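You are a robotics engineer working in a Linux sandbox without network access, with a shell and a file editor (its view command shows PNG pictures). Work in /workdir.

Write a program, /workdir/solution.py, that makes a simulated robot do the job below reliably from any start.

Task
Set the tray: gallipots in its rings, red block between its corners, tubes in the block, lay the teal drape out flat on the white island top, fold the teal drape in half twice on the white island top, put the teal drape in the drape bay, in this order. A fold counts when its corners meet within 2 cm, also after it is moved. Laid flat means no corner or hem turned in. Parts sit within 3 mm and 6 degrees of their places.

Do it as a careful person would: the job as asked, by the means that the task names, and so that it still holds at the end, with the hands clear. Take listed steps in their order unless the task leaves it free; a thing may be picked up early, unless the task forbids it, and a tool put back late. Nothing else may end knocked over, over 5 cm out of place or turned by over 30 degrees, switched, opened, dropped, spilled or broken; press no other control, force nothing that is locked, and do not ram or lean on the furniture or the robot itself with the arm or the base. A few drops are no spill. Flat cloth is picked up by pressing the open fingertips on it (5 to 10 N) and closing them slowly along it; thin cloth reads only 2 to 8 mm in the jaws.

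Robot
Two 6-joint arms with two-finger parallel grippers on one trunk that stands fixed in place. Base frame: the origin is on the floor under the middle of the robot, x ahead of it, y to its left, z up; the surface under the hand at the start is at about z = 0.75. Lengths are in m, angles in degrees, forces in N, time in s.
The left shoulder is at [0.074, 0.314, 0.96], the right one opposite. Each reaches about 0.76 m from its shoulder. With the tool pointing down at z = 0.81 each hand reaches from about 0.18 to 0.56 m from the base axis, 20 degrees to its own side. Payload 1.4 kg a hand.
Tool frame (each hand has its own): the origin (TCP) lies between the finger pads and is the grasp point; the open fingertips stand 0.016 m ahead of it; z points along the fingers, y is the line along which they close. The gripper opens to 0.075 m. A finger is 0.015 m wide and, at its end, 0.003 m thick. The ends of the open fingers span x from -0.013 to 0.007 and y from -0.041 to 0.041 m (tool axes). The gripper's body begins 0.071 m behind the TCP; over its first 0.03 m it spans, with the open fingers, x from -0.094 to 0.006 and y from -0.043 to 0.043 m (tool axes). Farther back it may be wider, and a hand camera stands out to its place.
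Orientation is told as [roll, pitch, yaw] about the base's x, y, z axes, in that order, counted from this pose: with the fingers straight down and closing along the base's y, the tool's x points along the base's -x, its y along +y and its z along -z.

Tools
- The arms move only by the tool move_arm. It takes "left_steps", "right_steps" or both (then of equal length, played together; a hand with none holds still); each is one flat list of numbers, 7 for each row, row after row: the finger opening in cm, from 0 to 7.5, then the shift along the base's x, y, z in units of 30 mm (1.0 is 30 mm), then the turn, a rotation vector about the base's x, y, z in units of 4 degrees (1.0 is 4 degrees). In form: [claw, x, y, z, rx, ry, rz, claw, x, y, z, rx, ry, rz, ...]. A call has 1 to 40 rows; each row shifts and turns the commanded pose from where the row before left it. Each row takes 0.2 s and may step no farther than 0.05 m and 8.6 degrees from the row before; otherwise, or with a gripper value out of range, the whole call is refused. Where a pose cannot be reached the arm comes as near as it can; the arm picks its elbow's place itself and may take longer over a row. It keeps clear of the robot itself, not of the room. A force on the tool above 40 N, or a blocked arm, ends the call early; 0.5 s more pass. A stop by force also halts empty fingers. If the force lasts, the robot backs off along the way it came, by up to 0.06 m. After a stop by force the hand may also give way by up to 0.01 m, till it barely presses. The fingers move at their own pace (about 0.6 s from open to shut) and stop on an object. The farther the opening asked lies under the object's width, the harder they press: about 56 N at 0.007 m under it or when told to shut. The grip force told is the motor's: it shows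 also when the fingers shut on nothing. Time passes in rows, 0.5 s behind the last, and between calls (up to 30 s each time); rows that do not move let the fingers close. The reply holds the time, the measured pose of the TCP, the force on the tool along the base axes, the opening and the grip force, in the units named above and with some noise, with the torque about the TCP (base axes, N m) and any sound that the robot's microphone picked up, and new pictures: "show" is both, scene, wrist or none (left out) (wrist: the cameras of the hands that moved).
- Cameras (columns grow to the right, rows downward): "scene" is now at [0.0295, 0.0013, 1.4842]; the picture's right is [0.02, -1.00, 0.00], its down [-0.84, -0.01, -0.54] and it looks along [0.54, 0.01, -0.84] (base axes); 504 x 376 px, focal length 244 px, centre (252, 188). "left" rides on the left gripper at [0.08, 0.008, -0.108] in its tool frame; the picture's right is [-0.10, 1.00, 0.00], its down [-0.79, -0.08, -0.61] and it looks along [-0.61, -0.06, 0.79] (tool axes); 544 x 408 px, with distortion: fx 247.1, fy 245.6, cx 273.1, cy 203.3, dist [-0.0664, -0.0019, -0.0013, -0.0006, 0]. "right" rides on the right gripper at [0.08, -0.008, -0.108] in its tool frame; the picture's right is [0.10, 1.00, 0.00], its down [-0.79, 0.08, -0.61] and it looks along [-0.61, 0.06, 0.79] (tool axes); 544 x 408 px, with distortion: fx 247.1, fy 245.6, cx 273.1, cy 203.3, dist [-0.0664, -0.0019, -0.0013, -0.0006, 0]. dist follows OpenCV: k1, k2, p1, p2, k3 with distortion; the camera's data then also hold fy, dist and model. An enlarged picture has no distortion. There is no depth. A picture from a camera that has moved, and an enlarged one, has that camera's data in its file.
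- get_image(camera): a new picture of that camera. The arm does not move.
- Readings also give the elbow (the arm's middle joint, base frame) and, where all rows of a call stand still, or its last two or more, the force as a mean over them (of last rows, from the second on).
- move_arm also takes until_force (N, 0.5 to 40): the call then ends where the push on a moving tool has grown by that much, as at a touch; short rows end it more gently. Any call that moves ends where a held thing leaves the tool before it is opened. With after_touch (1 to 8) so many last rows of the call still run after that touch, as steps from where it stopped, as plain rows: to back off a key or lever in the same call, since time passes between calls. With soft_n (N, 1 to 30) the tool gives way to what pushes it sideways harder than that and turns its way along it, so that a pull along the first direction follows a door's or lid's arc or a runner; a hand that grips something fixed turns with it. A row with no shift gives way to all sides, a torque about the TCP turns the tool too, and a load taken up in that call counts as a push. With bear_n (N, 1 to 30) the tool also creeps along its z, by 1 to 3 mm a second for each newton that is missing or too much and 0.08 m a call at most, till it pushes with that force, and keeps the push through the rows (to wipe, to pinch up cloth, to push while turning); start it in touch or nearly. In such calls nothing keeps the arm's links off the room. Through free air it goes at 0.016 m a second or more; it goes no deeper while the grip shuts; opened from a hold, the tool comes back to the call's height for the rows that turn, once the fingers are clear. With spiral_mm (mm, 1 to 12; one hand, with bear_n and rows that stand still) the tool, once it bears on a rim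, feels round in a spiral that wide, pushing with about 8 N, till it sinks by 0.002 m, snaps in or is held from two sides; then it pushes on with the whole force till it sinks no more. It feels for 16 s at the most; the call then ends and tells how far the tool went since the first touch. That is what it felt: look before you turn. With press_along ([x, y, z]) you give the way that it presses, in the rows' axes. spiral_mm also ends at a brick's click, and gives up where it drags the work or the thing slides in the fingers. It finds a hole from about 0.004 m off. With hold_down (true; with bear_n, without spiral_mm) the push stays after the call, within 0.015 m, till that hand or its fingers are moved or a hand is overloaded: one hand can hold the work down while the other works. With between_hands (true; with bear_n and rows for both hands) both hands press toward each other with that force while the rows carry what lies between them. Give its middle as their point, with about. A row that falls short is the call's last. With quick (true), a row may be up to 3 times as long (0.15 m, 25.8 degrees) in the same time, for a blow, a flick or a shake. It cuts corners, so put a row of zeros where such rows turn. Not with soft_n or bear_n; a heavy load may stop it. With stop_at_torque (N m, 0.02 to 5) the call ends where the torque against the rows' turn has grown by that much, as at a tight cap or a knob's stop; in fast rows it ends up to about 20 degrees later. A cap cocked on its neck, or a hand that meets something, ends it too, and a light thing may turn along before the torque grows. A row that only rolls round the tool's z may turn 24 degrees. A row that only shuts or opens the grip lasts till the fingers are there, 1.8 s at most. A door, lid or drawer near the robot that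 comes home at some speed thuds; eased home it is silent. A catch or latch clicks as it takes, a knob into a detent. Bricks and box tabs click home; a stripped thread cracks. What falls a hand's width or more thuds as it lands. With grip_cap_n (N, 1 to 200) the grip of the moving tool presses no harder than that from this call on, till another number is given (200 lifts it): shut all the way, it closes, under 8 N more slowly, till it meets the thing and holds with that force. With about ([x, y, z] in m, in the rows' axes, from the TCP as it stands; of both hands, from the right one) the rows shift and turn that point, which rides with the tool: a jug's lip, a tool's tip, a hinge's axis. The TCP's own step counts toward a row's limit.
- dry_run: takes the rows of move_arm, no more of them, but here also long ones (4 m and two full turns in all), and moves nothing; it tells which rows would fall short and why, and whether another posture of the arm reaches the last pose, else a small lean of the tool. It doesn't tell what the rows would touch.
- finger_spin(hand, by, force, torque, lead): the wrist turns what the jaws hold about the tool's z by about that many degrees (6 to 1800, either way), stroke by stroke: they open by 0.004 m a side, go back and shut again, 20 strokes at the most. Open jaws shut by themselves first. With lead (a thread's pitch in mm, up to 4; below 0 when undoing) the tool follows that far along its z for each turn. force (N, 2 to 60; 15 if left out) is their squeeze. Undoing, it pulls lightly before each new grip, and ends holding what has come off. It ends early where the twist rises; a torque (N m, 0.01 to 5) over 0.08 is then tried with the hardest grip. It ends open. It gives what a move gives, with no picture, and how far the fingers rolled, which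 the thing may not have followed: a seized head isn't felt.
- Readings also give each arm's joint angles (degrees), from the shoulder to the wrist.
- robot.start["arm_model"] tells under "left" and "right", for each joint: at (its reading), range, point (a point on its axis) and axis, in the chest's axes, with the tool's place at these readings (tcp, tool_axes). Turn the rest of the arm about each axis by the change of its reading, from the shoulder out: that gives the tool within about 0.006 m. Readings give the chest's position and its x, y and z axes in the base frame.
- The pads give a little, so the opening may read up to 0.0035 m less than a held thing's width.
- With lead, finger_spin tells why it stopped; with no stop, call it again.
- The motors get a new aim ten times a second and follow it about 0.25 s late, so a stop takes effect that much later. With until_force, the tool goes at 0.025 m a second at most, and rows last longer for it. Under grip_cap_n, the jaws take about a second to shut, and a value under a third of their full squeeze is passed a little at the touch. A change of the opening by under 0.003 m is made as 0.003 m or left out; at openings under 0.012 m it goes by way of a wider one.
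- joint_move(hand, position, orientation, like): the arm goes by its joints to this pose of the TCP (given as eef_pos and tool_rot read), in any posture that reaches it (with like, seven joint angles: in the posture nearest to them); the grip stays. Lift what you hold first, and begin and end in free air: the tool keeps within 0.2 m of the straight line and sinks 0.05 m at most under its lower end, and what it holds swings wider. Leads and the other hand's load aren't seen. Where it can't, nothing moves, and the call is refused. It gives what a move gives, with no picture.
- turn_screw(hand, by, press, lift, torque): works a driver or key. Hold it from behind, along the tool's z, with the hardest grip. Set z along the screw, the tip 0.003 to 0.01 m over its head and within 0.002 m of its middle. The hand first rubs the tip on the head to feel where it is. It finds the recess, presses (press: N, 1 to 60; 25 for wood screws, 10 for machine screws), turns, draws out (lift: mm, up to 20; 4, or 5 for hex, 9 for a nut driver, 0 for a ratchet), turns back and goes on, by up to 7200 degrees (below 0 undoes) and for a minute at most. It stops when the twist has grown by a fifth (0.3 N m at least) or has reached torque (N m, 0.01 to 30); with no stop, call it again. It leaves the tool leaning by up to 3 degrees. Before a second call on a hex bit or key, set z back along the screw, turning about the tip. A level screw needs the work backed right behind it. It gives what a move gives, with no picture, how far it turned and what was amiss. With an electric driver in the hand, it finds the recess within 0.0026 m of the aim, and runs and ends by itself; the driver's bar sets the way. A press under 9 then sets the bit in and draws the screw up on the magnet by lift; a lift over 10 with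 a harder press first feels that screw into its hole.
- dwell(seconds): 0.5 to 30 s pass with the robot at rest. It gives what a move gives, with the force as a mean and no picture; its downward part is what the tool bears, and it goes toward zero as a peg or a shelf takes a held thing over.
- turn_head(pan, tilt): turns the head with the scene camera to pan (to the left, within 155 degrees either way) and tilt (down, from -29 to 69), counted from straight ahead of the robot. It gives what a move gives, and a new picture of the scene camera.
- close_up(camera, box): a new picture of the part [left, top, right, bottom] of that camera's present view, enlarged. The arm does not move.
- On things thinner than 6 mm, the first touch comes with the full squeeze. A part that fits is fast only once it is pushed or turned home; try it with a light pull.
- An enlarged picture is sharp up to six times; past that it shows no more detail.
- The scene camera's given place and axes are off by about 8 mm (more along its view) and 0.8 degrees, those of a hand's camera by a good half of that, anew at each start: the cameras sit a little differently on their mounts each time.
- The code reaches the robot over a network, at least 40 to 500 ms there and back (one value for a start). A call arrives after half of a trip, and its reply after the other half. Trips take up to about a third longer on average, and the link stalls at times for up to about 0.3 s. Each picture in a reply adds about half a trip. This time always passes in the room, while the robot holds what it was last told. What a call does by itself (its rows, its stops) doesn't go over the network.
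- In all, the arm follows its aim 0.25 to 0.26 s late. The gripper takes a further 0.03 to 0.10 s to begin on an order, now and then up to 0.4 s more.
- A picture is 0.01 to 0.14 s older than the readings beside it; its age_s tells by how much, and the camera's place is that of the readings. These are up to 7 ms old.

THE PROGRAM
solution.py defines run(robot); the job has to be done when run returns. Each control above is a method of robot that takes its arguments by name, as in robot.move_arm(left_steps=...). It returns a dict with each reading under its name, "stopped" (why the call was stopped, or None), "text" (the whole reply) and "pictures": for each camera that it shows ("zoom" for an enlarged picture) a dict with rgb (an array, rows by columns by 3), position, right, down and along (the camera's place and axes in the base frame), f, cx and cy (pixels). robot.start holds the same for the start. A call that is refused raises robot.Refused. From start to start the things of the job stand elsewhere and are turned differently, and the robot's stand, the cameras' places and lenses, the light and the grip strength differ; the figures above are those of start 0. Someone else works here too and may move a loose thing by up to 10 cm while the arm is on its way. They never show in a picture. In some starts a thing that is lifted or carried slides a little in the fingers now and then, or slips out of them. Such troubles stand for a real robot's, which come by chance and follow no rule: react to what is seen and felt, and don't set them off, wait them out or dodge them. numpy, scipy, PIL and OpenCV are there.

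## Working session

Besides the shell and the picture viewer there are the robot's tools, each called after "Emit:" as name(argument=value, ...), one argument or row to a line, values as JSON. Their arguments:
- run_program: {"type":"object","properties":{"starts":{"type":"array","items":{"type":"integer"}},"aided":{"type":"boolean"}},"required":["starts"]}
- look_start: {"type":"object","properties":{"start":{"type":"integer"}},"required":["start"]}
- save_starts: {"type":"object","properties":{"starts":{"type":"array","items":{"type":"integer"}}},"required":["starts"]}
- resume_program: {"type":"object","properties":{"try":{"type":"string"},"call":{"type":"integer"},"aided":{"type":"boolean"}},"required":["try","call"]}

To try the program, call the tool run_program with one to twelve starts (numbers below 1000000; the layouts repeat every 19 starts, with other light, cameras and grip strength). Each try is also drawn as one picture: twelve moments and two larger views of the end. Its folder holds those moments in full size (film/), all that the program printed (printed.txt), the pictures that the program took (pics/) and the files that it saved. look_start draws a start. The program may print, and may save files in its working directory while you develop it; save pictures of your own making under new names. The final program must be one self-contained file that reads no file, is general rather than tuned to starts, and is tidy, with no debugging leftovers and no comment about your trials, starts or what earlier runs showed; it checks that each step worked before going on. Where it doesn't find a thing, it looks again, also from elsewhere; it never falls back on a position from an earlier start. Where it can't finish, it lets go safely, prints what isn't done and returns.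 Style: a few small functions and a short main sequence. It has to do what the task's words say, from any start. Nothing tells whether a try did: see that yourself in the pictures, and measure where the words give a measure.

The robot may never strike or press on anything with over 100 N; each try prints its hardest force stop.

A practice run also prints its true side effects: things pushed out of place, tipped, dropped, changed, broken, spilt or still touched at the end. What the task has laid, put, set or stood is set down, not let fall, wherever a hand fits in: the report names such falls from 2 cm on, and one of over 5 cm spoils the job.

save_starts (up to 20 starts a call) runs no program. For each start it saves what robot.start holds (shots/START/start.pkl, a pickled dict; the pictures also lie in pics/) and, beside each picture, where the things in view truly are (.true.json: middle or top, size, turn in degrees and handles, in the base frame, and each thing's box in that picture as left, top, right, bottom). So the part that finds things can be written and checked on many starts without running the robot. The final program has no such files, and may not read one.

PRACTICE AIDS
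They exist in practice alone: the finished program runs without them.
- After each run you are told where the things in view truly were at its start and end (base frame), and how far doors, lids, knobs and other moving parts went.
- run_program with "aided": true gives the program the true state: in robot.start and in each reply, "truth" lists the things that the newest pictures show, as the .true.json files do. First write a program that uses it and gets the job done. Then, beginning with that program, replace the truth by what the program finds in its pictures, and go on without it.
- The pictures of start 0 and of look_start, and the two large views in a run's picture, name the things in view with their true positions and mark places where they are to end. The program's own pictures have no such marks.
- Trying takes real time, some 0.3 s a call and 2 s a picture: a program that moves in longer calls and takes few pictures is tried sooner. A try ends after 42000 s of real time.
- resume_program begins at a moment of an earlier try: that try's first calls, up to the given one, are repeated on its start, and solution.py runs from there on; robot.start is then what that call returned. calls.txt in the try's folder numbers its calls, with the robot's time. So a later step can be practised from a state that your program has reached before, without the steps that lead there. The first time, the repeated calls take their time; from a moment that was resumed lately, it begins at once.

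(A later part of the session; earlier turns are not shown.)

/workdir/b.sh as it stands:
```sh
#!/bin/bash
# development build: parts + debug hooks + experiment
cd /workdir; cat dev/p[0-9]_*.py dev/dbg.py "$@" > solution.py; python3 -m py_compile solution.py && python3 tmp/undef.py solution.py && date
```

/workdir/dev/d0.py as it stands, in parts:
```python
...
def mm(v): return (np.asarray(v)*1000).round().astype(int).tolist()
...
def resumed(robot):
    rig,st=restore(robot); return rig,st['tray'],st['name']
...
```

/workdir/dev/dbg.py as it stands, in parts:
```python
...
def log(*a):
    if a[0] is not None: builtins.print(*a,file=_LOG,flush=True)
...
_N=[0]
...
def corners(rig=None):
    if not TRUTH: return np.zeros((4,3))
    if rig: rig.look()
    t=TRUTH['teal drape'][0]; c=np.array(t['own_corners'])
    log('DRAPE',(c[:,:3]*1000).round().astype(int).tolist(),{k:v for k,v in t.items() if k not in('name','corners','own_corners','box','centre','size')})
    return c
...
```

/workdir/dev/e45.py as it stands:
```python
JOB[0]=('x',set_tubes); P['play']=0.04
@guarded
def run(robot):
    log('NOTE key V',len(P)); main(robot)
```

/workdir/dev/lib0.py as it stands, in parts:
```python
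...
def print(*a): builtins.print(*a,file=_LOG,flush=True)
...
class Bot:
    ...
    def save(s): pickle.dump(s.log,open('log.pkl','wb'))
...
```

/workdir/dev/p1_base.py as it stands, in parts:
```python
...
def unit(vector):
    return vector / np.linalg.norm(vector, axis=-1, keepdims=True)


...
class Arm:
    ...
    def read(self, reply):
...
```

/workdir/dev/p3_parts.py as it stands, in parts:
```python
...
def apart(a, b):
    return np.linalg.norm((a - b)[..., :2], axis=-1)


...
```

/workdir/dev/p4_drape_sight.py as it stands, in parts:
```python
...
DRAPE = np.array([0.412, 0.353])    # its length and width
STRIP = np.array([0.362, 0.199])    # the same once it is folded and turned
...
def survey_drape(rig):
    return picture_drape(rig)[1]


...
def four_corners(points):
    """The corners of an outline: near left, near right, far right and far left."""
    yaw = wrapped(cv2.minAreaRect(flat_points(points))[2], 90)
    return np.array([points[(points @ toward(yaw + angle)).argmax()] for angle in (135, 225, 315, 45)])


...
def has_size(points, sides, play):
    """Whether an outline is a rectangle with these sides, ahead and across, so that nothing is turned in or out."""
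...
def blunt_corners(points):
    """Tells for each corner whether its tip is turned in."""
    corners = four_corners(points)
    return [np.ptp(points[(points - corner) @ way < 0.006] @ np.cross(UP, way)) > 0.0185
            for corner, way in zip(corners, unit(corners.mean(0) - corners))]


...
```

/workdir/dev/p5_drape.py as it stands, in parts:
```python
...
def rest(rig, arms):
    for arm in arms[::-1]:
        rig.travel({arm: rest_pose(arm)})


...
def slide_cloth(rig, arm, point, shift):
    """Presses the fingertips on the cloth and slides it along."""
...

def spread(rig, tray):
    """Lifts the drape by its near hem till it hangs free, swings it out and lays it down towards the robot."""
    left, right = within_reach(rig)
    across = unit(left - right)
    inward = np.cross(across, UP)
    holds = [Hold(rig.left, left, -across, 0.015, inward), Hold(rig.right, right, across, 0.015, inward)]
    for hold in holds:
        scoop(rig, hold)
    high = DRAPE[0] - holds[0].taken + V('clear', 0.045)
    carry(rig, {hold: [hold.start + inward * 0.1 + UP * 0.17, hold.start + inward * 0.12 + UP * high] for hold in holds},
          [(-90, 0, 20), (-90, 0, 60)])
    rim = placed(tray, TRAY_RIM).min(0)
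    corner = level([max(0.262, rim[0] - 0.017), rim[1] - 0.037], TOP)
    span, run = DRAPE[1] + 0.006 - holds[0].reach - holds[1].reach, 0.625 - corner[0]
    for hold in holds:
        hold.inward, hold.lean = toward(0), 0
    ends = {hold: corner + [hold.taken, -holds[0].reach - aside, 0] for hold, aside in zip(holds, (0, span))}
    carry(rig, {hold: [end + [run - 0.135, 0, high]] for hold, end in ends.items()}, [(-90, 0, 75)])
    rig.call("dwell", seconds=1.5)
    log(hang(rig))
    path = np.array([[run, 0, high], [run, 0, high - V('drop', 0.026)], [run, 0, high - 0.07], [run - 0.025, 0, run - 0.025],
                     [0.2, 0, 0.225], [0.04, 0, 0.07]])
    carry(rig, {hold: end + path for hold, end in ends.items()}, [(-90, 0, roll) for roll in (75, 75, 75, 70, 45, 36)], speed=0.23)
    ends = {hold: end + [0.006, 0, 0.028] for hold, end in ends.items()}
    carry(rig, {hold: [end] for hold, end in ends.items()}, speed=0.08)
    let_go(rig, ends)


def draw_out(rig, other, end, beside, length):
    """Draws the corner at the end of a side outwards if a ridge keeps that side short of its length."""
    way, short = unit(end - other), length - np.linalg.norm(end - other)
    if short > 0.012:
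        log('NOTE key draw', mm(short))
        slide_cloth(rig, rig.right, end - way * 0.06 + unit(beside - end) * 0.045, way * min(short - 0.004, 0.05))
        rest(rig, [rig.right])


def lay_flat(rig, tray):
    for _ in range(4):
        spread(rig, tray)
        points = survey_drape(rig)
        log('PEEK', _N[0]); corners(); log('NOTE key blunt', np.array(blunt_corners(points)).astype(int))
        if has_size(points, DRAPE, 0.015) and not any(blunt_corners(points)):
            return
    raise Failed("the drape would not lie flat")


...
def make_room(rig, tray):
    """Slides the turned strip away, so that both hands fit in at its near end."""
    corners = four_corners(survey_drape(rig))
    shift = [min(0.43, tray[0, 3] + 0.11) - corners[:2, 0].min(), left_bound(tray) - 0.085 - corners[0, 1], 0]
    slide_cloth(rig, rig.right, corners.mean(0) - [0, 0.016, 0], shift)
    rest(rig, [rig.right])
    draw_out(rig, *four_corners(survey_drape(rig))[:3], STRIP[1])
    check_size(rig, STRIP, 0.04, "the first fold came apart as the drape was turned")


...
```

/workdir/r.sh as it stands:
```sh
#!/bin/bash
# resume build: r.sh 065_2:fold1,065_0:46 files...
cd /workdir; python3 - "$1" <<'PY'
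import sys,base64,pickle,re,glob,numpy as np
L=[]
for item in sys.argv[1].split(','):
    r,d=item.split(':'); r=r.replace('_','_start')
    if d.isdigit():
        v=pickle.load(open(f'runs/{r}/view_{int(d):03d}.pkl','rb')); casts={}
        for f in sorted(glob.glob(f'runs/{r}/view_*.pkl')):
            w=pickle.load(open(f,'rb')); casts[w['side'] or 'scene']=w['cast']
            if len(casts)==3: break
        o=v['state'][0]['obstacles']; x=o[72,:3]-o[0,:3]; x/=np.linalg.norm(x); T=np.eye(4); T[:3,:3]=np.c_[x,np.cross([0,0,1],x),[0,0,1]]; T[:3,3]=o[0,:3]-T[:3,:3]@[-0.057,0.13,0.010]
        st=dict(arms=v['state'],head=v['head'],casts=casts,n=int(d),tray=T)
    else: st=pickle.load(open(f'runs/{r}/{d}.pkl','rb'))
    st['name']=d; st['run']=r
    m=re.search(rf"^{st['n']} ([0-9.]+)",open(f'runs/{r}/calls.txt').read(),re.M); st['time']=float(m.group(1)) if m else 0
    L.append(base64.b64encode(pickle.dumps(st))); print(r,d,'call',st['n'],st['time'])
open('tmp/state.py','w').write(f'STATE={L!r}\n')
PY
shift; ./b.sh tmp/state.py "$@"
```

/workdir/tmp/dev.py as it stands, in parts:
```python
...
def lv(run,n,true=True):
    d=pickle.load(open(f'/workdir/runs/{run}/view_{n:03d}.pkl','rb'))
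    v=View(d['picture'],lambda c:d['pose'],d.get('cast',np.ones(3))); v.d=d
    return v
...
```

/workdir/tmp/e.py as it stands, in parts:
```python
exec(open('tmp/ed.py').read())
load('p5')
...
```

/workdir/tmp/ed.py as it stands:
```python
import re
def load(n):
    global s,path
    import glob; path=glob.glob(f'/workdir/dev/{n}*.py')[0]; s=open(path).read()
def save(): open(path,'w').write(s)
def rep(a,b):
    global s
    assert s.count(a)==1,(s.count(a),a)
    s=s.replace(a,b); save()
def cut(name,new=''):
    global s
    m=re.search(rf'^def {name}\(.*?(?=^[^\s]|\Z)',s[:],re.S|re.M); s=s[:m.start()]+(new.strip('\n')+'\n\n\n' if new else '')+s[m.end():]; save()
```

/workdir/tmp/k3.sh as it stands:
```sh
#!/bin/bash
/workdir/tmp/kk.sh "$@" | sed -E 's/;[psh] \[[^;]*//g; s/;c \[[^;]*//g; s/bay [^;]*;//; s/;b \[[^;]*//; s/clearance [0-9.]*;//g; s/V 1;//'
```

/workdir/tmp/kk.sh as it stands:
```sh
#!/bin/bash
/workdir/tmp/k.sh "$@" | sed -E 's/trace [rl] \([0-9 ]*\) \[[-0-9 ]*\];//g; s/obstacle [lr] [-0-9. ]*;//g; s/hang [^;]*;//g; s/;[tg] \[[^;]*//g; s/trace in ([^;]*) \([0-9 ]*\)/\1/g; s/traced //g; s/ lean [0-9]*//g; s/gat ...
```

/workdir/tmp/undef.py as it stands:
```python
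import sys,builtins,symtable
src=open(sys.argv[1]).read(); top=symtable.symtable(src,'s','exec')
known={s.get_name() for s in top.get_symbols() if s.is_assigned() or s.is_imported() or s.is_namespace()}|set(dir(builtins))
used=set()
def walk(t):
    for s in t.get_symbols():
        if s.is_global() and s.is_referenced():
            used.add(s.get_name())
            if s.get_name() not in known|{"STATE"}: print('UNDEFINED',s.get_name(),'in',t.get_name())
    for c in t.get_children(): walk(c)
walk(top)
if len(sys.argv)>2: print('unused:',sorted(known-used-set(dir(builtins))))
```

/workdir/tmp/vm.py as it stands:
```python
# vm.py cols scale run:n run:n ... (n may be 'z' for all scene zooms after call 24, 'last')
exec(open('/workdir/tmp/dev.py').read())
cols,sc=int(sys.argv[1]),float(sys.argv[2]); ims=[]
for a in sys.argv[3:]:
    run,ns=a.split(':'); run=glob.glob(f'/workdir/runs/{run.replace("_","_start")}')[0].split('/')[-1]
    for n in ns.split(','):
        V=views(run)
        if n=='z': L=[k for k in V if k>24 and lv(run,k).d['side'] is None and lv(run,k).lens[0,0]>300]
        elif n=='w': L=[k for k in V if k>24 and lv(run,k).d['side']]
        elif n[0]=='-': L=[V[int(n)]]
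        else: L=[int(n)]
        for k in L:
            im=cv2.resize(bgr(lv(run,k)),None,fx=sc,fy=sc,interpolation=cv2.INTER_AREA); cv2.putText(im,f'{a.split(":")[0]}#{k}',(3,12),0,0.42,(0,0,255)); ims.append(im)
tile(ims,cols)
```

```bash
cd /workdir; tmp/k3.sh 148; python3 tmp/t22.py 148 | head -9; grep "NOTE size\|blunt\|PEEK \|DRAPE\|hang\|scoop" runs/148_start179/log.txt; grep -h "NOTE key bay" runs/148_*/log.txt
```

```text
148_169: @21;@60;fold_once [-3 2 18,6 10 17] max 20;@94;turned [2 0 17,10 -7 17] max 20;@106;G 34 [17. 11.];[163 34 26];hem 5;r 27;[145 60 42];hem 2;l 23;reach [36 189 122];home [-2 1];fold_again [5 -6 2,1 -14 1,-7 -13 4] max 15;@221;G 38 [14. 10.];stow [4 -3 2,1 -6 2,-13 -5 5] max 17;@271;
148_170: @21;@54;fold_once [-11 3 20,6 13 16] max 23;@89;turned [4 8 20,12 -7 16] max 21;@101;G 4 [14. 11.];[154 42 26];hem 2;r 26;[153 46 42];hem 7;l 24;reach [36 191 123];home [13 6];home [8 4];home [0 -1];fold_again [6 -2 2,4 -2 3,2 -4 4] max 6;@211;G 34 [14. 11.];stow [5 1 1,2 7 3,-10 1 5] max 15;@261;
148_171: @21;@54;fold_once [-9 0 20,8 12 10] max 21;@88;turned [2 7 20,10 -9 10] max 21;@100;G 35 [16. 16.];[165 47 26];hem -2;r 24;[141 49 42];hem 12;l 24;reach [36 190 119];home [0 3];fold_again [4 -2 2,4 -9 2,0 -5 6] max 10;@209;G 41 [13. 13.];stow [4 1 1,3 -5 3,-6 -4 5] max 11;@259;
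148_172: @21;@54;fold_once [0 2 16,12 10 10] max 18;@89;turned [2 0 16,9 -11 11] max 17;@101;G 3 [11. 11.];[161 51 26];hem -7;r 26;[152 43 42];hem 11;l 26;reach [36 203 123];home [-1 3];fold_again [4 -6 2,7 -5 3,3 -3 5] max 9;@204;G 33 [15. 11.];stow [4 -3 2,6 -3 3,-4 -1 5] max 10;@254;
148_173: @21;@68;fold_once [-10 -3 28,10 10 12] max 29;@105;turned [-1 8 25,8 -10 12] max 26;@117;draw 12;G 26 [ 9. 10.];[165 43 26];hem -1;r 26;[141 41 42];hem 9;l 22;reach [36 188 123];home [1 -3];fold_again [5 -6 2,1 -21 0,-3 -17 6] max 21;@235;G 35 [16. 10.];stow [5 -3 2,2 -20 0,-7 -15 6] max 20;@287;
148_174: @25;@64;lip 134;[-55 -16 34,8 15 12] max 66;fold_once [-3 8 7,8 15 12] max 20;@108;turned [7 4 6,13 -7 12] max 19;@120;G 36 [17. 19.];[160 49 26];hem -6;r 26;[147 54 42];hem 21;l 26;reach [36 198 126];home [5 6];home [2 2];fold_again [7 4 2,4 -2 2,2 2 5] max 8;@233;G 44 [13. 18.];stow [8 6 2,-5 8 3,-10 13 6] max 19;@281;
148_175: @23;@54;fold_once [-2 -1 21,9 9 11] max 21;@89;turned [-1 0 20,8 -10 11] max 20;@101;G 27 [15. 11.];[156 49 26];hem -8;r 26;[147 51 42];hem 9;l 24;reach [36 203 123];home [-1 9];home [-1 1];fold_again [2 -9 1,9 -7 2,2 -5 4] max 11;@216;G 35 [16. 12.];stow [0 -7 2,3 -5 2,-7 -5 5] max 10;@266;
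148_176: @21;@54;fold_once [-6 4 18,11 10 10] max 19;@91;turned [5 2 16,8 -10 10] max 16;@103;G 25 [ 7. 13.];[169 42 26];hem -6;r 25;[151 50 42];hem 9;l 25;reach [36 191 122];home [1 4];home [2 5];home [0 0];fold_again [4 -3 2,6 2 3,-2 -2 5] max 9;@211;G 36 [15. 15.];stow [3 0 2,6 4 2,-6 0 5] max 13;@262;
148_177: @21;@51;fold_once [-3 2 19,10 12 14] max 20;@88;turned [3 2 18,10 -11 14] max 20;@100;G 29 [10. 12.];[169 37 26];hem 5;r 25;[145 50 42];hem 9;l 25;reach [36 187 117];home [-2 0];fold_again [3 -6 2,6 -5 2,-1 -12 4] max 12;@208;G 31 [11. 12.];stow [4 -4 2,8 -4 3,-4 -9 5] max 13;@259;
148_178: @21;@52;fold_once [-11 0 18,8 10 10] max 21;@87;turned [2 10 18,9 -8 11] max 20;@99;G 25 [10. 15.];[188 36 26];hem -5;r 25;[162 54 42];hem 15;l 25;reach [36 193 134];home [-2 3];fold_again [3 -4 2,11 6 2,0 -2 7] max 14;@204;G 36 [10. 13.];stow [3 -1 2,6 7 2,-8 -2 7] max 17;@254;
148_179: @23;blunt [0 1 0 0];FAILED Failed(the drape would not lie flat) [(run 1933) (attempt 1921) (lay_flat 1653)];
148_180: @21;@52;fold_once [0 2 10,6 7 12] max 15;@89;turned [2 -2 10,5 -8 11] max 14;@101;G 26 [11. 10.];[160 41 26];hem 6;r 26;[148 49 42];hem 8;l 22;reach [42 206 118];home [-1 2];fold_again [2 -4 2,7 0 2,2 4 5] max 8;@215;G 44 [13. 11.];stow [4 -1 2,6 9 3,-13 15 6] max 23;@266;
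11
fold A-D [ 4. -4.  2.] [1.5 3.2 0.3] C-D [ 0. -4.  5.] [2.8 6.1 1. ] B-C [ 5. -2. -3.] [2.7 4.3 1.4] B-A [2. 1. 0.] [4.1 6.8 0.9]
press A-D [ 4. -4.  2.] [1.8 3.4 0. ] C-D [-4. -2.  5.] [2.8 6.1 0.7] B-C [ 8. -2. -3.] [2.8 4.1 1.3] B-A [1. 1. 0.] [3.5 6.6 0.9]
bay A-D [ 4. -1.  2.] [1.8 3.2 0.4] C-D [-7. -2.  5.] [3.  8.3 0.7] B-C [12. -1. -3.] [3.4 4.8 1.2] B-A [2. 2. 1.] [4.7 7.1 1.1]
0.26633596022675315 [10.4 10.4 11.9 13.  13.2 15.5 17.4 17.4 19.7 21.  23.7]
[-1.   2.5  1.9  3.2  0.8] 0.19001980687867695 [ 9.8 10.2 10.6 13.7 14.  14.3 14.5 16.5 18.4 18.8 19.7]
m [ 0.  -2.   2.5] [3.  5.8 0.5] [-3.5 -0.5  3. ] [3.3 7.1 0.5]
base (np.float64(0.93), np.float64(0.95))
nostow (np.float64(0.98), np.float64(0.99))
NOTE scoop left 0.002 taken 0.0395 reach 0.0182
NOTE scoop right 0.0022 taken 0.035 reach 0.017
DRAPE [[519, 6, 1170], [517, -340, 1162], [556, -343, 794], [524, 8, 787]] {'top_z': 1.175, 'lies_open': 0.09}
NOTE key hang [420, 412] C [39, -3, 44] D [5, 2, 37]
DRAPE [[303, 10, 782], [303, -339, 782], [677, -350, 751], [689, 6, 751]] {'top_z': 0.797, 'lies_open': 0.94}
PEEK 54
DRAPE [[303, 22, 751], [267, -326, 751], [674, -349, 751], [690, 7, 751]] {'top_z': 0.768, 'lies_open': 0.99}
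NOTE key blunt [0 1 0 0]
NOTE size [ -3.  -4.   2. -22.] 9
NOTE scoop left 0.0024 taken 0.0377 reach 0.014
NOTE scoop right 0.0022 taken 0.0369 reach 0.0138
DRAPE [[510, -1, 1170], [519, -341, 1170], [534, -342, 793], [528, 13, 802]] {'top_z': 1.177, 'lies_open': 0.1}
NOTE key hang [420, 420] C [15, -1, 43] D [18, 14, 52]
DRAPE [[297, 7, 789], [302, -337, 779], [681, -324, 751], [662, 33, 751]] {'top_z': 0.804, 'lies_open': 0.95}
PEEK 83
DRAPE [[277, 15, 752], [266, -332, 751], [679, -324, 751], [663, 33, 751]] {'top_z': 0.768, 'lies_open': 0.99}
NOTE key blunt [0 0 0 0]
NOTE size [ -7.  -0.   2. -25.] 13
NOTE scoop left 0.0022 taken 0.0376 reach 0.0124
NOTE scoop right 0.0024 taken 0.0363 reach 0.0149
DRAPE [[509, 1, 1170], [518, -342, 1169], [538, -348, 799], [526, 8, 800]] {'top_z': 1.176, 'lies_open': 0.09}
NOTE key hang [420, 419] C [20, -6, 49] D [17, 7, 50]
DRAPE [[296, 10, 792], [303, -338, 781], [680, -331, 751], [667, 26, 751]] {'top_z': 0.803, 'lies_open': 0.95}
PEEK 111
DRAPE [[276, 12, 751], [267, -338, 751], [680, -331, 751], [667, 26, 751]] {'top_z': 0.766, 'lies_open': 1.0}
NOTE key blunt [0 0 0 0]
NOTE size [ -5.   0.   2. -19.] 12
NOTE scoop left 0.0022 taken 0.0361 reach 0.0143
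NOTE scoop right 0.0022 taken 0.0363 reach 0.0134
DRAPE [[507, -1, 1169], [520, -340, 1170], [539, -354, 801], [523, 2, 798]] {'top_z': 1.178, 'lies_open': 0.09}
NOTE key hang [419, 420] C [19, -14, 51] D [16, 3, 48]
DRAPE [[295, 6, 791], [301, -338, 779], [677, -334, 751], [663, 24, 751]] {'top_z': 0.803, 'lies_open': 0.96}
PEEK 140
DRAPE [[284, 9, 751], [264, -334, 751], [676, -333, 751], [663, 24, 751]] {'top_z': 0.765, 'lies_open': 1.0}
NOTE key blunt [0 0 0 0]
NOTE size [-11.  -1.   2. -23.] 14
NOTE key bay [-83, -99] [107, 117]
NOTE key bay [-78, -85] [124, 144]
NOTE key bay [-98, -102] [105, 116]
NOTE key bay [-105, -105] [99, 114]
NOTE key bay [-94, -119] [114, 108]
NOTE key bay [-93, -89] [97, 128]
NOTE key bay [-79, -105] [123, 112]
NOTE key bay [-104, -103] [102, 119]
NOTE key bay [-90, -104] [124, 113]
NOTE key bay [-87, -99] [108, 120]
NOTE key bay [-90, -93] [101, 128]
```

```bash
cd /workdir && python3 tmp/vm.py 2 1.0 148_179:54,83,111,140
```

```text
(no output)
```

View /workdir/tmp/m.png

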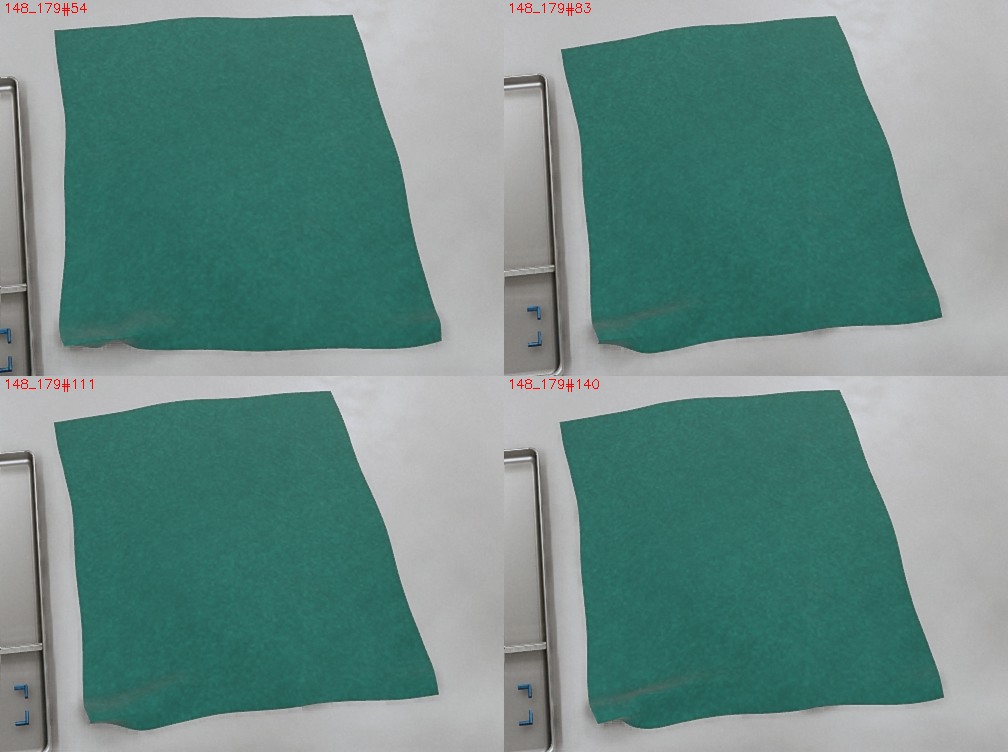

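```bash
cd /workdir && python3 - <<'E'
exec(open('tmp/ed.py').read()); load('p5')
cut('draw_out','''
def draw_out(rig, arm, corners, length, inset):
    """Draws the second of three corners away from the first if a ridge keeps their side short of its length."""
    inwards, short = unit(corners[::2] - corners[1]), length - apart(*corners[:2])
    if short > 0.012:
        log('NOTE key draw', arm.side[0], mm(short))
        slide_cloth(rig, arm, corners[1] + inset @ inwards, -inwards[0] * min(short - 0.004, 0.05))
        rest(rig, [arm])
''')
rep("""        spread(rig, tray)
        points = survey_drape(rig)
""","""        spread(rig, tray)
        ends = four_corners(survey_drape(rig))
        draw_out(rig, rig.left, ends[[3, 0, 1]], DRAPE[0], [0.015, 0.025])
        draw_out(rig, rig.right, ends[[2, 1, 0]], DRAPE[0], [0.015, 0.025])
        points = survey_drape(rig)
""")
rep("draw_out(rig, *four_corners(survey_drape(rig))[:3], STRIP[1])","draw_out(rig, rig.right, four_corners(survey_drape(rig))[:3], STRIP[1], [0.06, 0.045])")
E
grep -n "^def apart" -A4 dev/p1_base.py; grep -n "^def unit" -A3 dev/p1_base.py; for r in 132 137 140 144 148; do for d in runs/${r}_*; do awk '/NOTE key blunt/{f=1;next} f&&/NOTE size/{printf "%s %s\n", FILENAME, $0; f=0}' $d/log.txt; done; done | sed 's/runs.//; s/.log.txt NOTE size//; s/start//' | paste - - - 
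```

```text
55:def unit(vector):
56-    return vector / np.linalg.norm(vector, axis=-1, keepdims=True)
57-
58-
132_126 [11. -1. -2. -9.] 8	132_127 [ 11.  -0.  -1. -13.] 9	132_129 [ 10.  -2.  -1. -14.] 8
132_131 [10. -0. -3. -8.] 7	132_132 [  9.  -1.  -2. -13.] 11	132_133 [12. -1.  1. -8.] 9
132_134 [11. -1. -4. -6.] 8	132_135 [ 10.  -2.  -4. -13.] 9	132_136 [ 5.  6. -5.  0.] 8
132_137 [11. -0. -0. -6.] 10	137_138 [3. 1. 1. 4.] 9	137_139 [-1.  3.  1.  4.] 12
137_140 [ 0. -1. -0.  2.] 10	137_141 [2. 1. 1. 5.] 10	137_142 [-1. -1.  3.  3.] 11
137_143 [-0.  1. -1.  3.] 10	137_144 [1. 2. 1. 7.] 11	137_145 [ 1. -1. -0.  3.] 10
137_146 [-1.  2.  1.  7.] 11	137_147 [0. 1. 3. 7.] 11	137_148 [1. 0. 0. 3.] 11
137_149 [-1.  1.  1.  6.] 12	140_145 [1. 1. 1. 4.] 11	140_150 [1. 2. 0. 3.] 11
140_151 [-1.  4.  1.  9.] 12	140_152 [-2.  1.  1.  5.] 8	140_153 [-0. -1.  3.  5.] 11
140_154 [0. 1. 3. 6.] 11	140_155 [1. 0. 0. 3.] 11	140_156 [ 1. -0.  2.  4.] 10
140_157 [1. 2. 2. 5.] 11	140_158 [ 0. -0.  0.  4.] 10	140_159 [-0.  1.  2.  5.] 11
140_160 [-1.  0.  3.  6.] 11	144_151 [-0.  2.  5.  8.] 11	144_152 [ 2. -1.  2.  6.] 9
144_157 [2. 1. 2. 7.] 10	144_160 [-0.  0.  1.  6.] 10	144_161 [-0.  3.  2.  4.] 11
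144_162 [-2. -1.  1.  3.] 11	144_163 [0. 3. 2. 8.] 11	144_164 [-1. -0.  2.  4.] 12
144_165 [-0. -0.  1.  4.] 10	144_166 [ 2. -2.  1.  3.] 10	144_167 [ 1. -0.  1.  1.] 11
144_168 [-1. -0.  2.  3.] 9	148_169 [1. 3. 1. 6.] 11	148_170 [-1.  3.  1.  6.] 11
148_171 [ 1. -1. -1.  6.] 10	148_172 [-0. -0.  3.  4.] 11	148_173 [1. 1. 2. 5.] 10
148_174 [1. 1. 1. 3.] 12	148_175 [ 1. -1.  0.  5.] 10	148_176 [2. 0. 1. 5.] 10
148_177 [-2.  1.  1.  7.] 11	148_178 [ 0. -3.  1.  4.] 11	148_179 [ -3.  -4.   2. -22.] 9
148_179 [ -7.  -0.   2. -25.] 13	148_179 [ -5.   0.   2. -19.] 12	148_179 [-11.  -1.   2. -23.] 14
148_180 [1. 3. 2. 3.] 10		
```

```bash
cd /workdir && grep -n "apart(" dev/p[123]*.py | head -3; sed -i 's/if has_size(points, DRAPE, 0.015) and/if has_size(points, DRAPE, 0.017) and/' dev/p5_drape.py; sed -n '/NOTE key hang/,/PEEK 54/p' runs/148_start179/log.txt | head -20 | cut -c1-330;  sed -n '/NOTE key hang/,/PEEK 54/p' runs/148_start171/log.txt | head -20 | cut -c1-330; ./b.sh dev/d0.py dev/e45.py
```

```text
dev/p3_parts.py:128:        poses += [frame(point)] * all(apart(pose[:3, 3], point) > 0.035 for pose in poses)
dev/p3_parts.py:156:def apart(a, b):
dev/p3_parts.py:161:    return min(poses, key=lambda pose: apart(pose[:3, 3], point), default=None)
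NOTE key hang [420, 412] C [39, -3, 44] D [5, 2, 37]
PEEKH 43
#44 move_arm t=92.9 | l n=21 at [ 0.3363 -0.0079  0.8349] err [ 4.3 -6.2  1.9][-0.1  0.1 -0.4 -1.5  0.2 -0. ] F[ 0.8 -0.5  2.5] w=0.002 g=55.3 | r n=21 at [ 0.3319 -0.3251  0.8365] err [4.3 0.4 3.5][ 0.2  0.  -0.5 -0.4 -0.5 -0.2] F[1.7 1.2 1.9] w=0.0022 g=56.4 
#45 move_arm t=94.4 | l n=4 at [ 0.302  -0.0048  0.7924] err [ 2.5 -3.   0.6][-0.2 -0.1  0.  -1.  -0.1 -0.4] F[0.1 1.8 1. ] w=0.002 g=56.7 | r n=4 at [ 0.2927 -0.3234  0.7907] err [-2.3  2.2 -1.2][ 0.1  0.1  0.2  0.2 -0.3 -0.1] F[-1.1 -0.2 -1.6] w=0.0022 g=55.6 
#46 move_arm t=95.2 | l n=1 at [ 0.2998 -0.0046  0.7906] err [ 0.3 -2.8 -1.3][ 0.1  0.2  0.  -0.8 -0.   0.1] F[-0.8  1.4  0.2] w=0.002 g=56.3 | r n=1 at [ 0.2958 -0.3256  0.7929] err [0.8 0.  1. ][-0.1 -0.2  0.  -0.1 -0.2  0.3] F[-0.9  1.5 -1.9] w=0.0022 g=56.3 
#47 move_arm t=96.1 | l n=1 at [ 0.3019 -0.0039  0.792 ] err [ 2.4 -2.1  0.2][-0.2  0.1 -0.2 -0.5 -0.  -0.2] F[-0.5  0.9 -2.8] w=0.002 g=56.2 
#48 get_image t=None {'camera': 'scene'} taken
DRAPE [[303, 10, 782], [303, -339, 782], [677, -350, 751], [689, 6, 751]] {'top_z': 0.797, 'lies_open': 0.94}
NOTE release [([310, -4, 778], 'took', [39, 18], 'z', [0.5, -0.01, -0.86], 'y', [0.86, 0.01, 0.5]), ([304, -325, 779], 'took', [35, 17], 'z', [0.5, 0.0, -0.86], 'y', [0.86, -0.0, 0.5])]
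#49 move_arm t=98.1 | l n=3 at [ 0.3006 -0.0007  0.7918] err [ 1.1  1.2 -0. ][-0.2  0.1 -0.2  0.3 -0.1 -0.3] F[-0.6 -1.2 -1.9] w=0.0601 g=0.0 | r n=3 at [ 0.3011 -0.3291  0.7957] err [ 6.1 -3.5  3.8][-0.1 -0.3 -0.4 -0.8  0.1  0.2] F[-0.8  0.2 -0.9] w=0.0602 g=0.0 
#50 move_arm t=99.7 | l n=5 at [ 0.2993 -0.0002  0.8738] err [0.2 0.4 0.9][-0.1  0.  -0.3  0.6 -0.2  0.3] F[ 1.1 -0.9 -2.5] w=0.0601 g=0.1 | r n=5 at [ 0.3037 -0.331   0.8755] err [ 3.6 -1.8  2.4][ 0.6 -0.5  0.  -0.9  1.   0.5] F[ 1.   1.6 -2.7] w=0.0602 g=0.1 
#51 move_arm t=102.8 | r n=12 at [ 0.1685 -0.532   0.9417] err [-1.6 -2.   1.6][-0.2 -0.1 -0.3  0.1  0.5 -0.2] F[-0.5  4.7 -2.1] w=0.0602 g=0.0 
#52 move_arm t=108.7 | l n=26 at [0.1686 0.5296 0.9393] err [-1.4 -0.4 -0.7][ 0.  -0.1  0.3 -0.1  0.4 -0.1] F[ 1.4  2.1 -0.4] w=0.0601 g=0.0 
#53 turn_head t=109.8 {'pan': -6, 'tilt': 58}
#54 close_up t=None {'camera': 'scene', 'box': [218, 139, 360, 245]}
PEEK 54
NOTE key hang [420, 420] C [15, -1, 43] D [18, 14, 52]
PEEKH 72
#73 move_arm t=150.8 | l n=21 at [0.3312 0.0007 0.8358] err [ 0.9 -1.8  2.9][ 0.1 -0.2 -0.3 -0.1  0.5  0.6] F[ 0.9 -2.8  0.5] w=0.0022 g=55.9 | r n=21 at [ 0.334  -0.3293  0.8335] err [ 4.6 -0.5  0.4][ 0.4  0.7 -0.  -1.7  0.3  0.5] F[2.  0.2 2.9] w=0.0022 g=56.0 
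#74 move_arm t=152.3 | l n=4 at [0.3014 0.0003 0.7946] err [ 3.7 -2.2  2.7][-0.1  0.1 -0.6 -0.1  0.7 -0.2] F[0.1 2.7 0.1] w=0.0022 g=56.1 | r n=4 at [ 0.3013 -0.3293  0.794 ] err [ 4.5 -0.5  2.1][-0.   0.3 -0.4 -0.7 -0.6 -0.2] F[-1.4  1.1  1.6] w=0.0022 g=55.6 
NOTE key hang [421, 421] C [36, 0, 54] D [-1, 0, 53]
PEEKH 43
#44 move_arm t=91.4 | l n=22 at [ 0.3318 -0.0049  0.8358] err [ 2.7 -6.   2.8][ 0.1  0.  -0.5 -1.   0.4  0.3] F[1.1 0.4 2.3] w=0.0022 g=56.4 | r n=22 at [ 0.3289 -0.3291  0.831 ] err [ 0.9  1.  -2. ][ 0.3  0.8  0.3 -1.2  0.   0.4] F[-1.   1.8  1.9] w=0.0024 g=55.7 
#45 move_arm t=92.8 | l n=4 at [ 0.2996 -0.0019  0.7939] err [ 1.5 -2.9  1.1][ 0.1 -0.1  0.1 -0.8  0.4  0.3] F[-1.8  3.3  0.9] w=0.0022 g=55.6 | r n=4 at [ 0.2994 -0.3305  0.7934] err [ 4.  -0.3  1.5][-0.1  0.6 -0.6 -0.3 -0.7  0. ] F[-0.3  2.8  1.3] w=0.0024 g=56.2 
#46 move_arm t=93.6 | l n=1 at [ 0.2994 -0.0014  0.7929] err [ 1.4 -2.5  0.2][ 0.  -0.   0.  -0.7  0.  -0.3] F[-1.2  1.9  0.6] w=0.0022 g=55.9 | r n=1 at [ 0.2959 -0.3285  0.7922] err [0.4 1.6 0.3][ 0.3  0.  -0.  -0.  -0.2  0.1] F[ 2.7 -1.8 -1.8] w=0.0024 g=55.5 
#47 move_arm t=94.4 | l n=1 at [ 0.2991 -0.0006  0.7924] err [ 1.  -1.6 -0.3][-0.   0.1 -0.1 -0.3  0.  -0.3] F[ 0.8  0.2 -0.2] w=0.0022 g=55.8 | r n=1 at [ 0.2944 -0.3298  0.7914] err [-1.   0.3 -0.5][-0.2  0.1  0.1 -0.1 -0.3 -0.3] F[ 0.2  1.  -0.2] w=0.0024 g=55.5 
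#48 get_image t=None {'camera': 'scene'} taken
DRAPE [[296, 17, 780], [305, -340, 781], [678, -339, 751], [678, 18, 751]] {'top_z': 0.796, 'lies_open': 0.95}
NOTE release [([306, -1, 778], 'took', [37, 14], 'z', [0.41, -0.0, -0.91], 'y', [0.91, -0.0, 0.41]), ([302, -330, 778], 'took', [35, 14], 'z', [0.5, 0.0, -0.87], 'y', [0.87, 0.0, 0.5])]
#49 move_arm t=96.3 | l n=3 at [0.2975 0.0026 0.7913] err [-0.5  1.6 -1.3][-0.1  0.2 -0.1  0.4 -0.2 -0.2] F[-1.   0.7  0.6] w=0.0602 g=0.0 | r n=3 at [ 0.2935 -0.3328  0.7904] err [-1.9 -2.8 -1.5][-0.3 -0.   0.1 -0.   0.7 -0.5] F[ 2.2  0.3 -0.8] w=0.0605 g=0.1 
#50 move_arm t=97.9 | l n=5 at [0.2941 0.006  0.8718] err [-0.4  3.3 -1.1][-0.1 -0.2  0.5  0.1 -0.  -0.1] F[ 0.3  0.3 -2.5] w=0.0602 g=0.1 | r n=5 at [ 0.2931 -0.3342  0.8748] err [ 1.1 -1.2  1.9][ 0.3 -0.4 -0.3  0.3  0.6  0.1] F[ 0.1  1.  -3. ] w=0.0605 g=0.0 
#51 move_arm t=100.9 | r n=12 at [ 0.1678 -0.5302  0.9418] err [-2.2 -0.3  1.8][-0.2 -0.8  0.4 -0.2  0.4 -0.2] F[-0.8  3.7 -1.4] w=0.0605 g=0.0 
#52 move_arm t=106.7 | l n=26 at [0.1702 0.5297 0.9411] err [ 0.2 -0.3  1.2][-0.   0.1 -0.3  0.4 -0.   0.3] F[2.4 2.4 0.4] w=0.0602 g=0.1 
#53 turn_head t=107.8 {'pan': -6, 'tilt': 58}
#54 close_up t=None {'camera': 'scene', 'box': [217, 144, 345, 240]}
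PEEK 54
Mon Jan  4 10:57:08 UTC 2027
```

Emit:
run_program(
  starts=[179],
  aided=true,
)

```text
start 179: the program ran to its end; ended at 489 s after 272 calls; force stops 0; side effects: none; picture: runs/149_start179/film.png
truly, at the start (base frame, m): steel gallipot middle [0.248, 0.361, 0.765], turned -91.0 degrees; steel gallipot middle [0.371, 0.371, 0.765], turned -70.0 degrees; red tube block middle [0.494, 0.393, 0.764], turned -120.0 degrees; flushing tube middle [0.58, 0.377, 0.794], turned -67.0 degrees; flushing tube middle [0.621, 0.395, 0.794], turned -67.0 degrees; teal drape middle [0.418, -0.247, 0.756], its own corners [[0.322, -0.099, 0.751], [0.283, -0.45, 0.751], [0.492, -0.375, 0.751], [0.533, -0.041, 0.751]], 48% lying open; white island top top [0.475, -0.165, 0.75], turned -90.0 degrees; drape bay top [0.486, 0.18, 0.754], turned -90.0 degrees; transfer tray middle [0.428, 0.18, 0.76], turned -90.0 degrees; island labels drawer middle [0.36, 0.115, 0.617], slid to 0.0 (shut 0.0, open 0.361); white tube stand middle [0.6, 0.386, 0.763], turned -67.0 degrees
truly, at the end (base frame, m): steel gallipot middle [0.248, 0.361, 0.765], turned -91.0 degrees; steel gallipot middle [0.371, 0.371, 0.765], turned -70.0 degrees; red tube block middle [0.494, 0.393, 0.764], turned -120.0 degrees; flushing tube middle [0.58, 0.377, 0.794], turned -67.0 degrees; flushing tube middle [0.621, 0.395, 0.794], turned -67.0 degrees; teal drape middle [0.491, 0.172, 0.759], its own corners [[0.572, 0.071, 0.756], [0.574, 0.063, 0.757], [0.564, 0.062, 0.76], [0.571, 0.077, 0.755]], 26% lying open; white island top top [0.475, -0.165, 0.75], turned -90.0 degrees; drape bay top [0.486, 0.18, 0.754], turned -90.0 degrees; island denuding drawer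 middle [0.36, -0.495, 0.617], slid to 0.0 (shut 0.0, open 0.361); yellow carry incubator lid middle [0.329, -0.905, 0.913], turned to -0.0 degrees (shut 0.0, open 95.0); yellow carry incubator middle [0.34, -0.905, 0.838], turned 90.0 degrees
truly, parts that move: island labels drawer slides from 0 (shut) to 361 (open) mm: 0 at the start, 0 to 0 on the way, 0 at the end; island denuding drawer slides from 0 (shut) to 361 (open) mm: 0 at the start, 0 to 0 on the way, 0 at the end; yellow carry incubator lid turns from 0 (shut) to 95 (open) degrees: -0 at the start, -0 to -0 on the way, -0 at the end; island tissue drawer slides from 0 (shut) to 361 (open) mm: 0 at the start, 0 to 0 on the way, 0 at the end; island blocks drawer slides from 0 (shut) to 361 (open) mm: 0 at the start, 0 to 0 on the way, 0 at the end; island fourth cable flap turns from 0 (shut) to 95 (open) degrees: -0 at the start, -0 to -0 on the way, -0 at the end; island third cable flap turns from 0 (shut) to 95 (open) degrees: -0 at the start, -0 to -0 on the way, -0 at the end
```

```bash
cd /workdir && tmp/k3.sh 149; grep "NOTE size\|blunt\|PEEK \|DRAPE\|hang\|scoop" runs/149_start179/log.txt | head -12; python3 tmp/vm.py 3 0.7 148_179:48,77 148_171:48
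```

```text
149_179: @21;@53;lip 152;[-54 -19 34,15 17 11] max 66;fold_once [6 -7 14,15 16 11] max 24;@96;turned [-5 -4 15,15 -15 11] max 23;@108;draw r 14;G 25 [ 9. 10.];[170 33 26];hem 2;r 25;[145 58 42];hem 8;l 22;reach [36 187 120];home [0 -1];fold_again [-1 -8 1,0 -17 2,-7 -18 5] max 19;@222;G 34 [14. 9.];stow [1 -6 1,3 -14 2,-7 -15 5] max 17;@272;
NOTE scoop left 0.0022 taken 0.0386 reach 0.0151
NOTE scoop right 0.0024 taken 0.0354 reach 0.0151
DRAPE [[522, 6, 1166], [518, -340, 1167], [556, -347, 800], [527, 5, 793]] {'top_z': 1.174, 'lies_open': 0.13}
NOTE key hang [416, 417] C [38, -7, 50] D [5, -1, 43]
DRAPE [[304, 15, 780], [304, -340, 781], [680, -345, 751], [686, 12, 751]] {'top_z': 0.796, 'lies_open': 0.94}
PEEK 53
DRAPE [[270, 16, 751], [266, -339, 751], [680, -344, 751], [686, 12, 751]] {'top_z': 0.756, 'lies_open': 1.0}
NOTE key blunt [0 0 0 0]
NOTE size [ 1. -0.  1.  3.] 11
DRAPE [[270, 16, 751], [266, -339, 751], [680, -344, 751], [686, 12, 751]] {'top_z': 0.756, 'lies_open': 1.0}
NOTE scoop right 0.0024 taken 0.0361 reach 0.0136
NOTE scoop left 0.0022 taken 0.0362 reach 0.0134
```

```bash
cd /workdir && cat > dev/e49.py <<'E'
@guarded
def run(robot):
    rig,tray,name=resumed(robot)
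    ends = four_corners(survey_drape(rig))
    draw_out(rig, rig.left, ends[[3, 0, 1]], DRAPE[0], [0.015, 0.025])
    draw_out(rig, rig.right, ends[[2, 1, 0]], DRAPE[0], [0.015, 0.025])
    points = survey_drape(rig)
    log('PEEK', _N[0]); corners(); log('NOTE key blunt', np.array(blunt_corners(points)).astype(int))
    has_size(points, DRAPE, 0.017)
E
./r.sh 148_179:54,148_179:83 dev/d0.py dev/e49.py
```

```text
148_start179 54 call 54 110.0
148_start179 83 call 83 168.3
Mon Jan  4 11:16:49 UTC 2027
```

Emit:
resume_program(
  try="148_start179",
  call=54,
  aided=true,
)

```text
start 179: the program ran to its end; ended at 128 s after 13 calls; force stops 0; side effects: none; picture: runs/150_start179/film.png
truly, at the start (base frame, m): steel gallipot middle [0.248, 0.361, 0.765], turned -91.0 degrees; steel gallipot middle [0.371, 0.371, 0.765], turned -70.0 degrees; red tube block middle [0.494, 0.393, 0.764], turned -120.0 degrees; flushing tube middle [0.58, 0.377, 0.794], turned -67.0 degrees; flushing tube middle [0.621, 0.395, 0.794], turned -67.0 degrees; teal drape middle [0.418, -0.247, 0.756], its own corners [[0.322, -0.099, 0.751], [0.283, -0.45, 0.751], [0.492, -0.375, 0.751], [0.533, -0.041, 0.751]], 48% lying open; white island top top [0.475, -0.165, 0.75], turned -90.0 degrees; drape bay top [0.486, 0.18, 0.754], turned -90.0 degrees; transfer tray middle [0.428, 0.18, 0.76], turned -90.0 degrees; island labels drawer middle [0.36, 0.115, 0.617], slid to 0.0 (shut 0.0, open 0.361); white tube stand middle [0.6, 0.386, 0.763], turned -67.0 degrees
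truly, at the end (base frame, m): steel gallipot middle [0.248, 0.361, 0.765], turned -91.0 degrees; steel gallipot middle [0.371, 0.371, 0.765], turned -70.0 degrees; red tube block middle [0.494, 0.393, 0.764], turned -120.0 degrees; flushing tube middle [0.58, 0.377, 0.794], turned -67.0 degrees; flushing tube middle [0.621, 0.395, 0.794], turned -67.0 degrees; teal drape middle [0.466, -0.157, 0.751], its own corners [[0.285, 0.024, 0.751], [0.26, -0.327, 0.751], [0.668, -0.334, 0.751], [0.67, 0.022, 0.751]], 98% lying open; white island top top [0.475, -0.165, 0.75], turned -90.0 degrees; drape bay top [0.486, 0.18, 0.754], turned -90.0 degrees; island denuding drawer middle [0.36, -0.495, 0.617], slid to 0.0 (shut 0.0, open 0.361); yellow carry incubator lid middle [0.329, -0.905, 0.913], turned to -0.0 degrees (shut 0.0, open 95.0); yellow carry incubator middle [0.34, -0.905, 0.838], turned 90.0 degrees
truly, parts that move: island labels drawer slides from 0 (shut) to 361 (open) mm: 0 at the start, 0 to 0 on the way, 0 at the end; island denuding drawer slides from 0 (shut) to 361 (open) mm: 0 at the start, 0 to 0 on the way, 0 at the end; island tissue drawer slides from 0 (shut) to 361 (open) mm: 0 at the start, 0 to 0 on the way, 0 at the end; island blocks drawer slides from 0 (shut) to 361 (open) mm: 0 at the start, 0 to 0 on the way, 0 at the end; yellow carry incubator lid turns from 0 (shut) to 95 (open) degrees: -0 at the start, -0 to -0 on the way, -0 at the end
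```

Emit:
resume_program(
  try="148_start179",
  call=83,
  aided=true,
)

```text
start 179: the program ran to its end; ended at 186 s after 13 calls; force stops 0; side effects: none; picture: runs/151_start179/film.png
truly, at the start (base frame, m): steel gallipot middle [0.248, 0.361, 0.765], turned -91.0 degrees; steel gallipot middle [0.371, 0.371, 0.765], turned -70.0 degrees; red tube block middle [0.494, 0.393, 0.764], turned -120.0 degrees; flushing tube middle [0.58, 0.377, 0.794], turned -67.0 degrees; flushing tube middle [0.621, 0.395, 0.794], turned -67.0 degrees; teal drape middle [0.418, -0.247, 0.756], its own corners [[0.322, -0.099, 0.751], [0.283, -0.45, 0.751], [0.492, -0.375, 0.751], [0.533, -0.041, 0.751]], 48% lying open; white island top top [0.475, -0.165, 0.75], turned -90.0 degrees; drape bay top [0.486, 0.18, 0.754], turned -90.0 degrees; transfer tray middle [0.428, 0.18, 0.76], turned -90.0 degrees; island labels drawer middle [0.36, 0.115, 0.617], slid to 0.0 (shut 0.0, open 0.361); white tube stand middle [0.6, 0.386, 0.763], turned -67.0 degrees
truly, at the end (base frame, m): steel gallipot middle [0.248, 0.361, 0.765], turned -91.0 degrees; steel gallipot middle [0.371, 0.371, 0.765], turned -70.0 degrees; red tube block middle [0.494, 0.393, 0.764], turned -120.0 degrees; flushing tube middle [0.58, 0.377, 0.794], turned -67.0 degrees; flushing tube middle [0.621, 0.395, 0.794], turned -67.0 degrees; teal drape middle [0.454, -0.147, 0.751], its own corners [[0.231, 0.015, 0.752], [0.264, -0.337, 0.751], [0.673, -0.306, 0.751], [0.638, 0.05, 0.751]], 100% lying open; white island top top [0.475, -0.165, 0.75], turned -90.0 degrees; drape bay top [0.486, 0.18, 0.754], turned -90.0 degrees; island denuding drawer middle [0.36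, -0.495, 0.617], slid to 0.0 (shut 0.0, open 0.361); yellow carry incubator lid middle [0.329, -0.905, 0.913], turned to -0.0 degrees (shut 0.0, open 95.0); yellow carry incubator middle [0.34, -0.905, 0.838], turned 90.0 degrees
truly, parts that move: island labels drawer slides from 0 (shut) to 361 (open) mm: 0 at the start, 0 to 0 on the way, 0 at the end; island denuding drawer slides from 0 (shut) to 361 (open) mm: 0 at the start, 0 to 0 on the way, 0 at the end; yellow carry incubator lid turns from 0 (shut) to 95 (open) degrees: -0 at the start, -0 to -0 on the way, -0 at the end; island tissue drawer slides from 0 (shut) to 361 (open) mm: 0 at the start, 0 to 0 on the way, 0 at the end; island blocks drawer slides from 0 (shut) to 361 (open) mm: 0 at the start, 0 to 0 on the way, 0 at the end
```

```bash
cd /workdir && grep -h "NOTE\|DRAPE\|PEEK" runs/15[01]_*/log.txt
```

```text
NOTE key draw l 22
PEEK 67
DRAPE [[285, 24, 751], [260, -327, 751], [668, -334, 751], [670, 22, 751]] {'top_z': 0.767, 'lies_open': 0.98}
NOTE key blunt [0 1 0 0]
NOTE size [  0.  -5.  -1. -15.] 10
NOTE key draw l 25
PEEK 96
DRAPE [[231, 15, 752], [264, -337, 751], [673, -306, 751], [638, 50, 751]] {'top_z': 0.763, 'lies_open': 1.0}
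NOTE key blunt [0 0 0 0]
NOTE size [-1. -4.  3. -4.] 11
```

```bash
cd /workdir && cat > tmp/w1.py <<'E'
exec(open('/workdir/tmp/dev.py').read())
from PIL import Image
ims=[]
for run,n in (('148_start179',54),('150_start179',67),('148_start179',83),('151_start179',96)):
    v=lv(run,n); im=v.d['picture']['rgb']; h,w=im.shape[:2]; ims.append(cv2.resize(im[int(h*.62):],(1300,int(1300*.38*h/w)),interpolation=cv2.INTER_CUBIC)[:330]); print(im.shape)
Image.fromarray(np.vstack(ims)).save('/workdir/tmp/m.png')
E
python3 tmp/w1.py
```

```text
(376, 504, 3)
(376, 504, 3)
(376, 504, 3)
(376, 504, 3)
```

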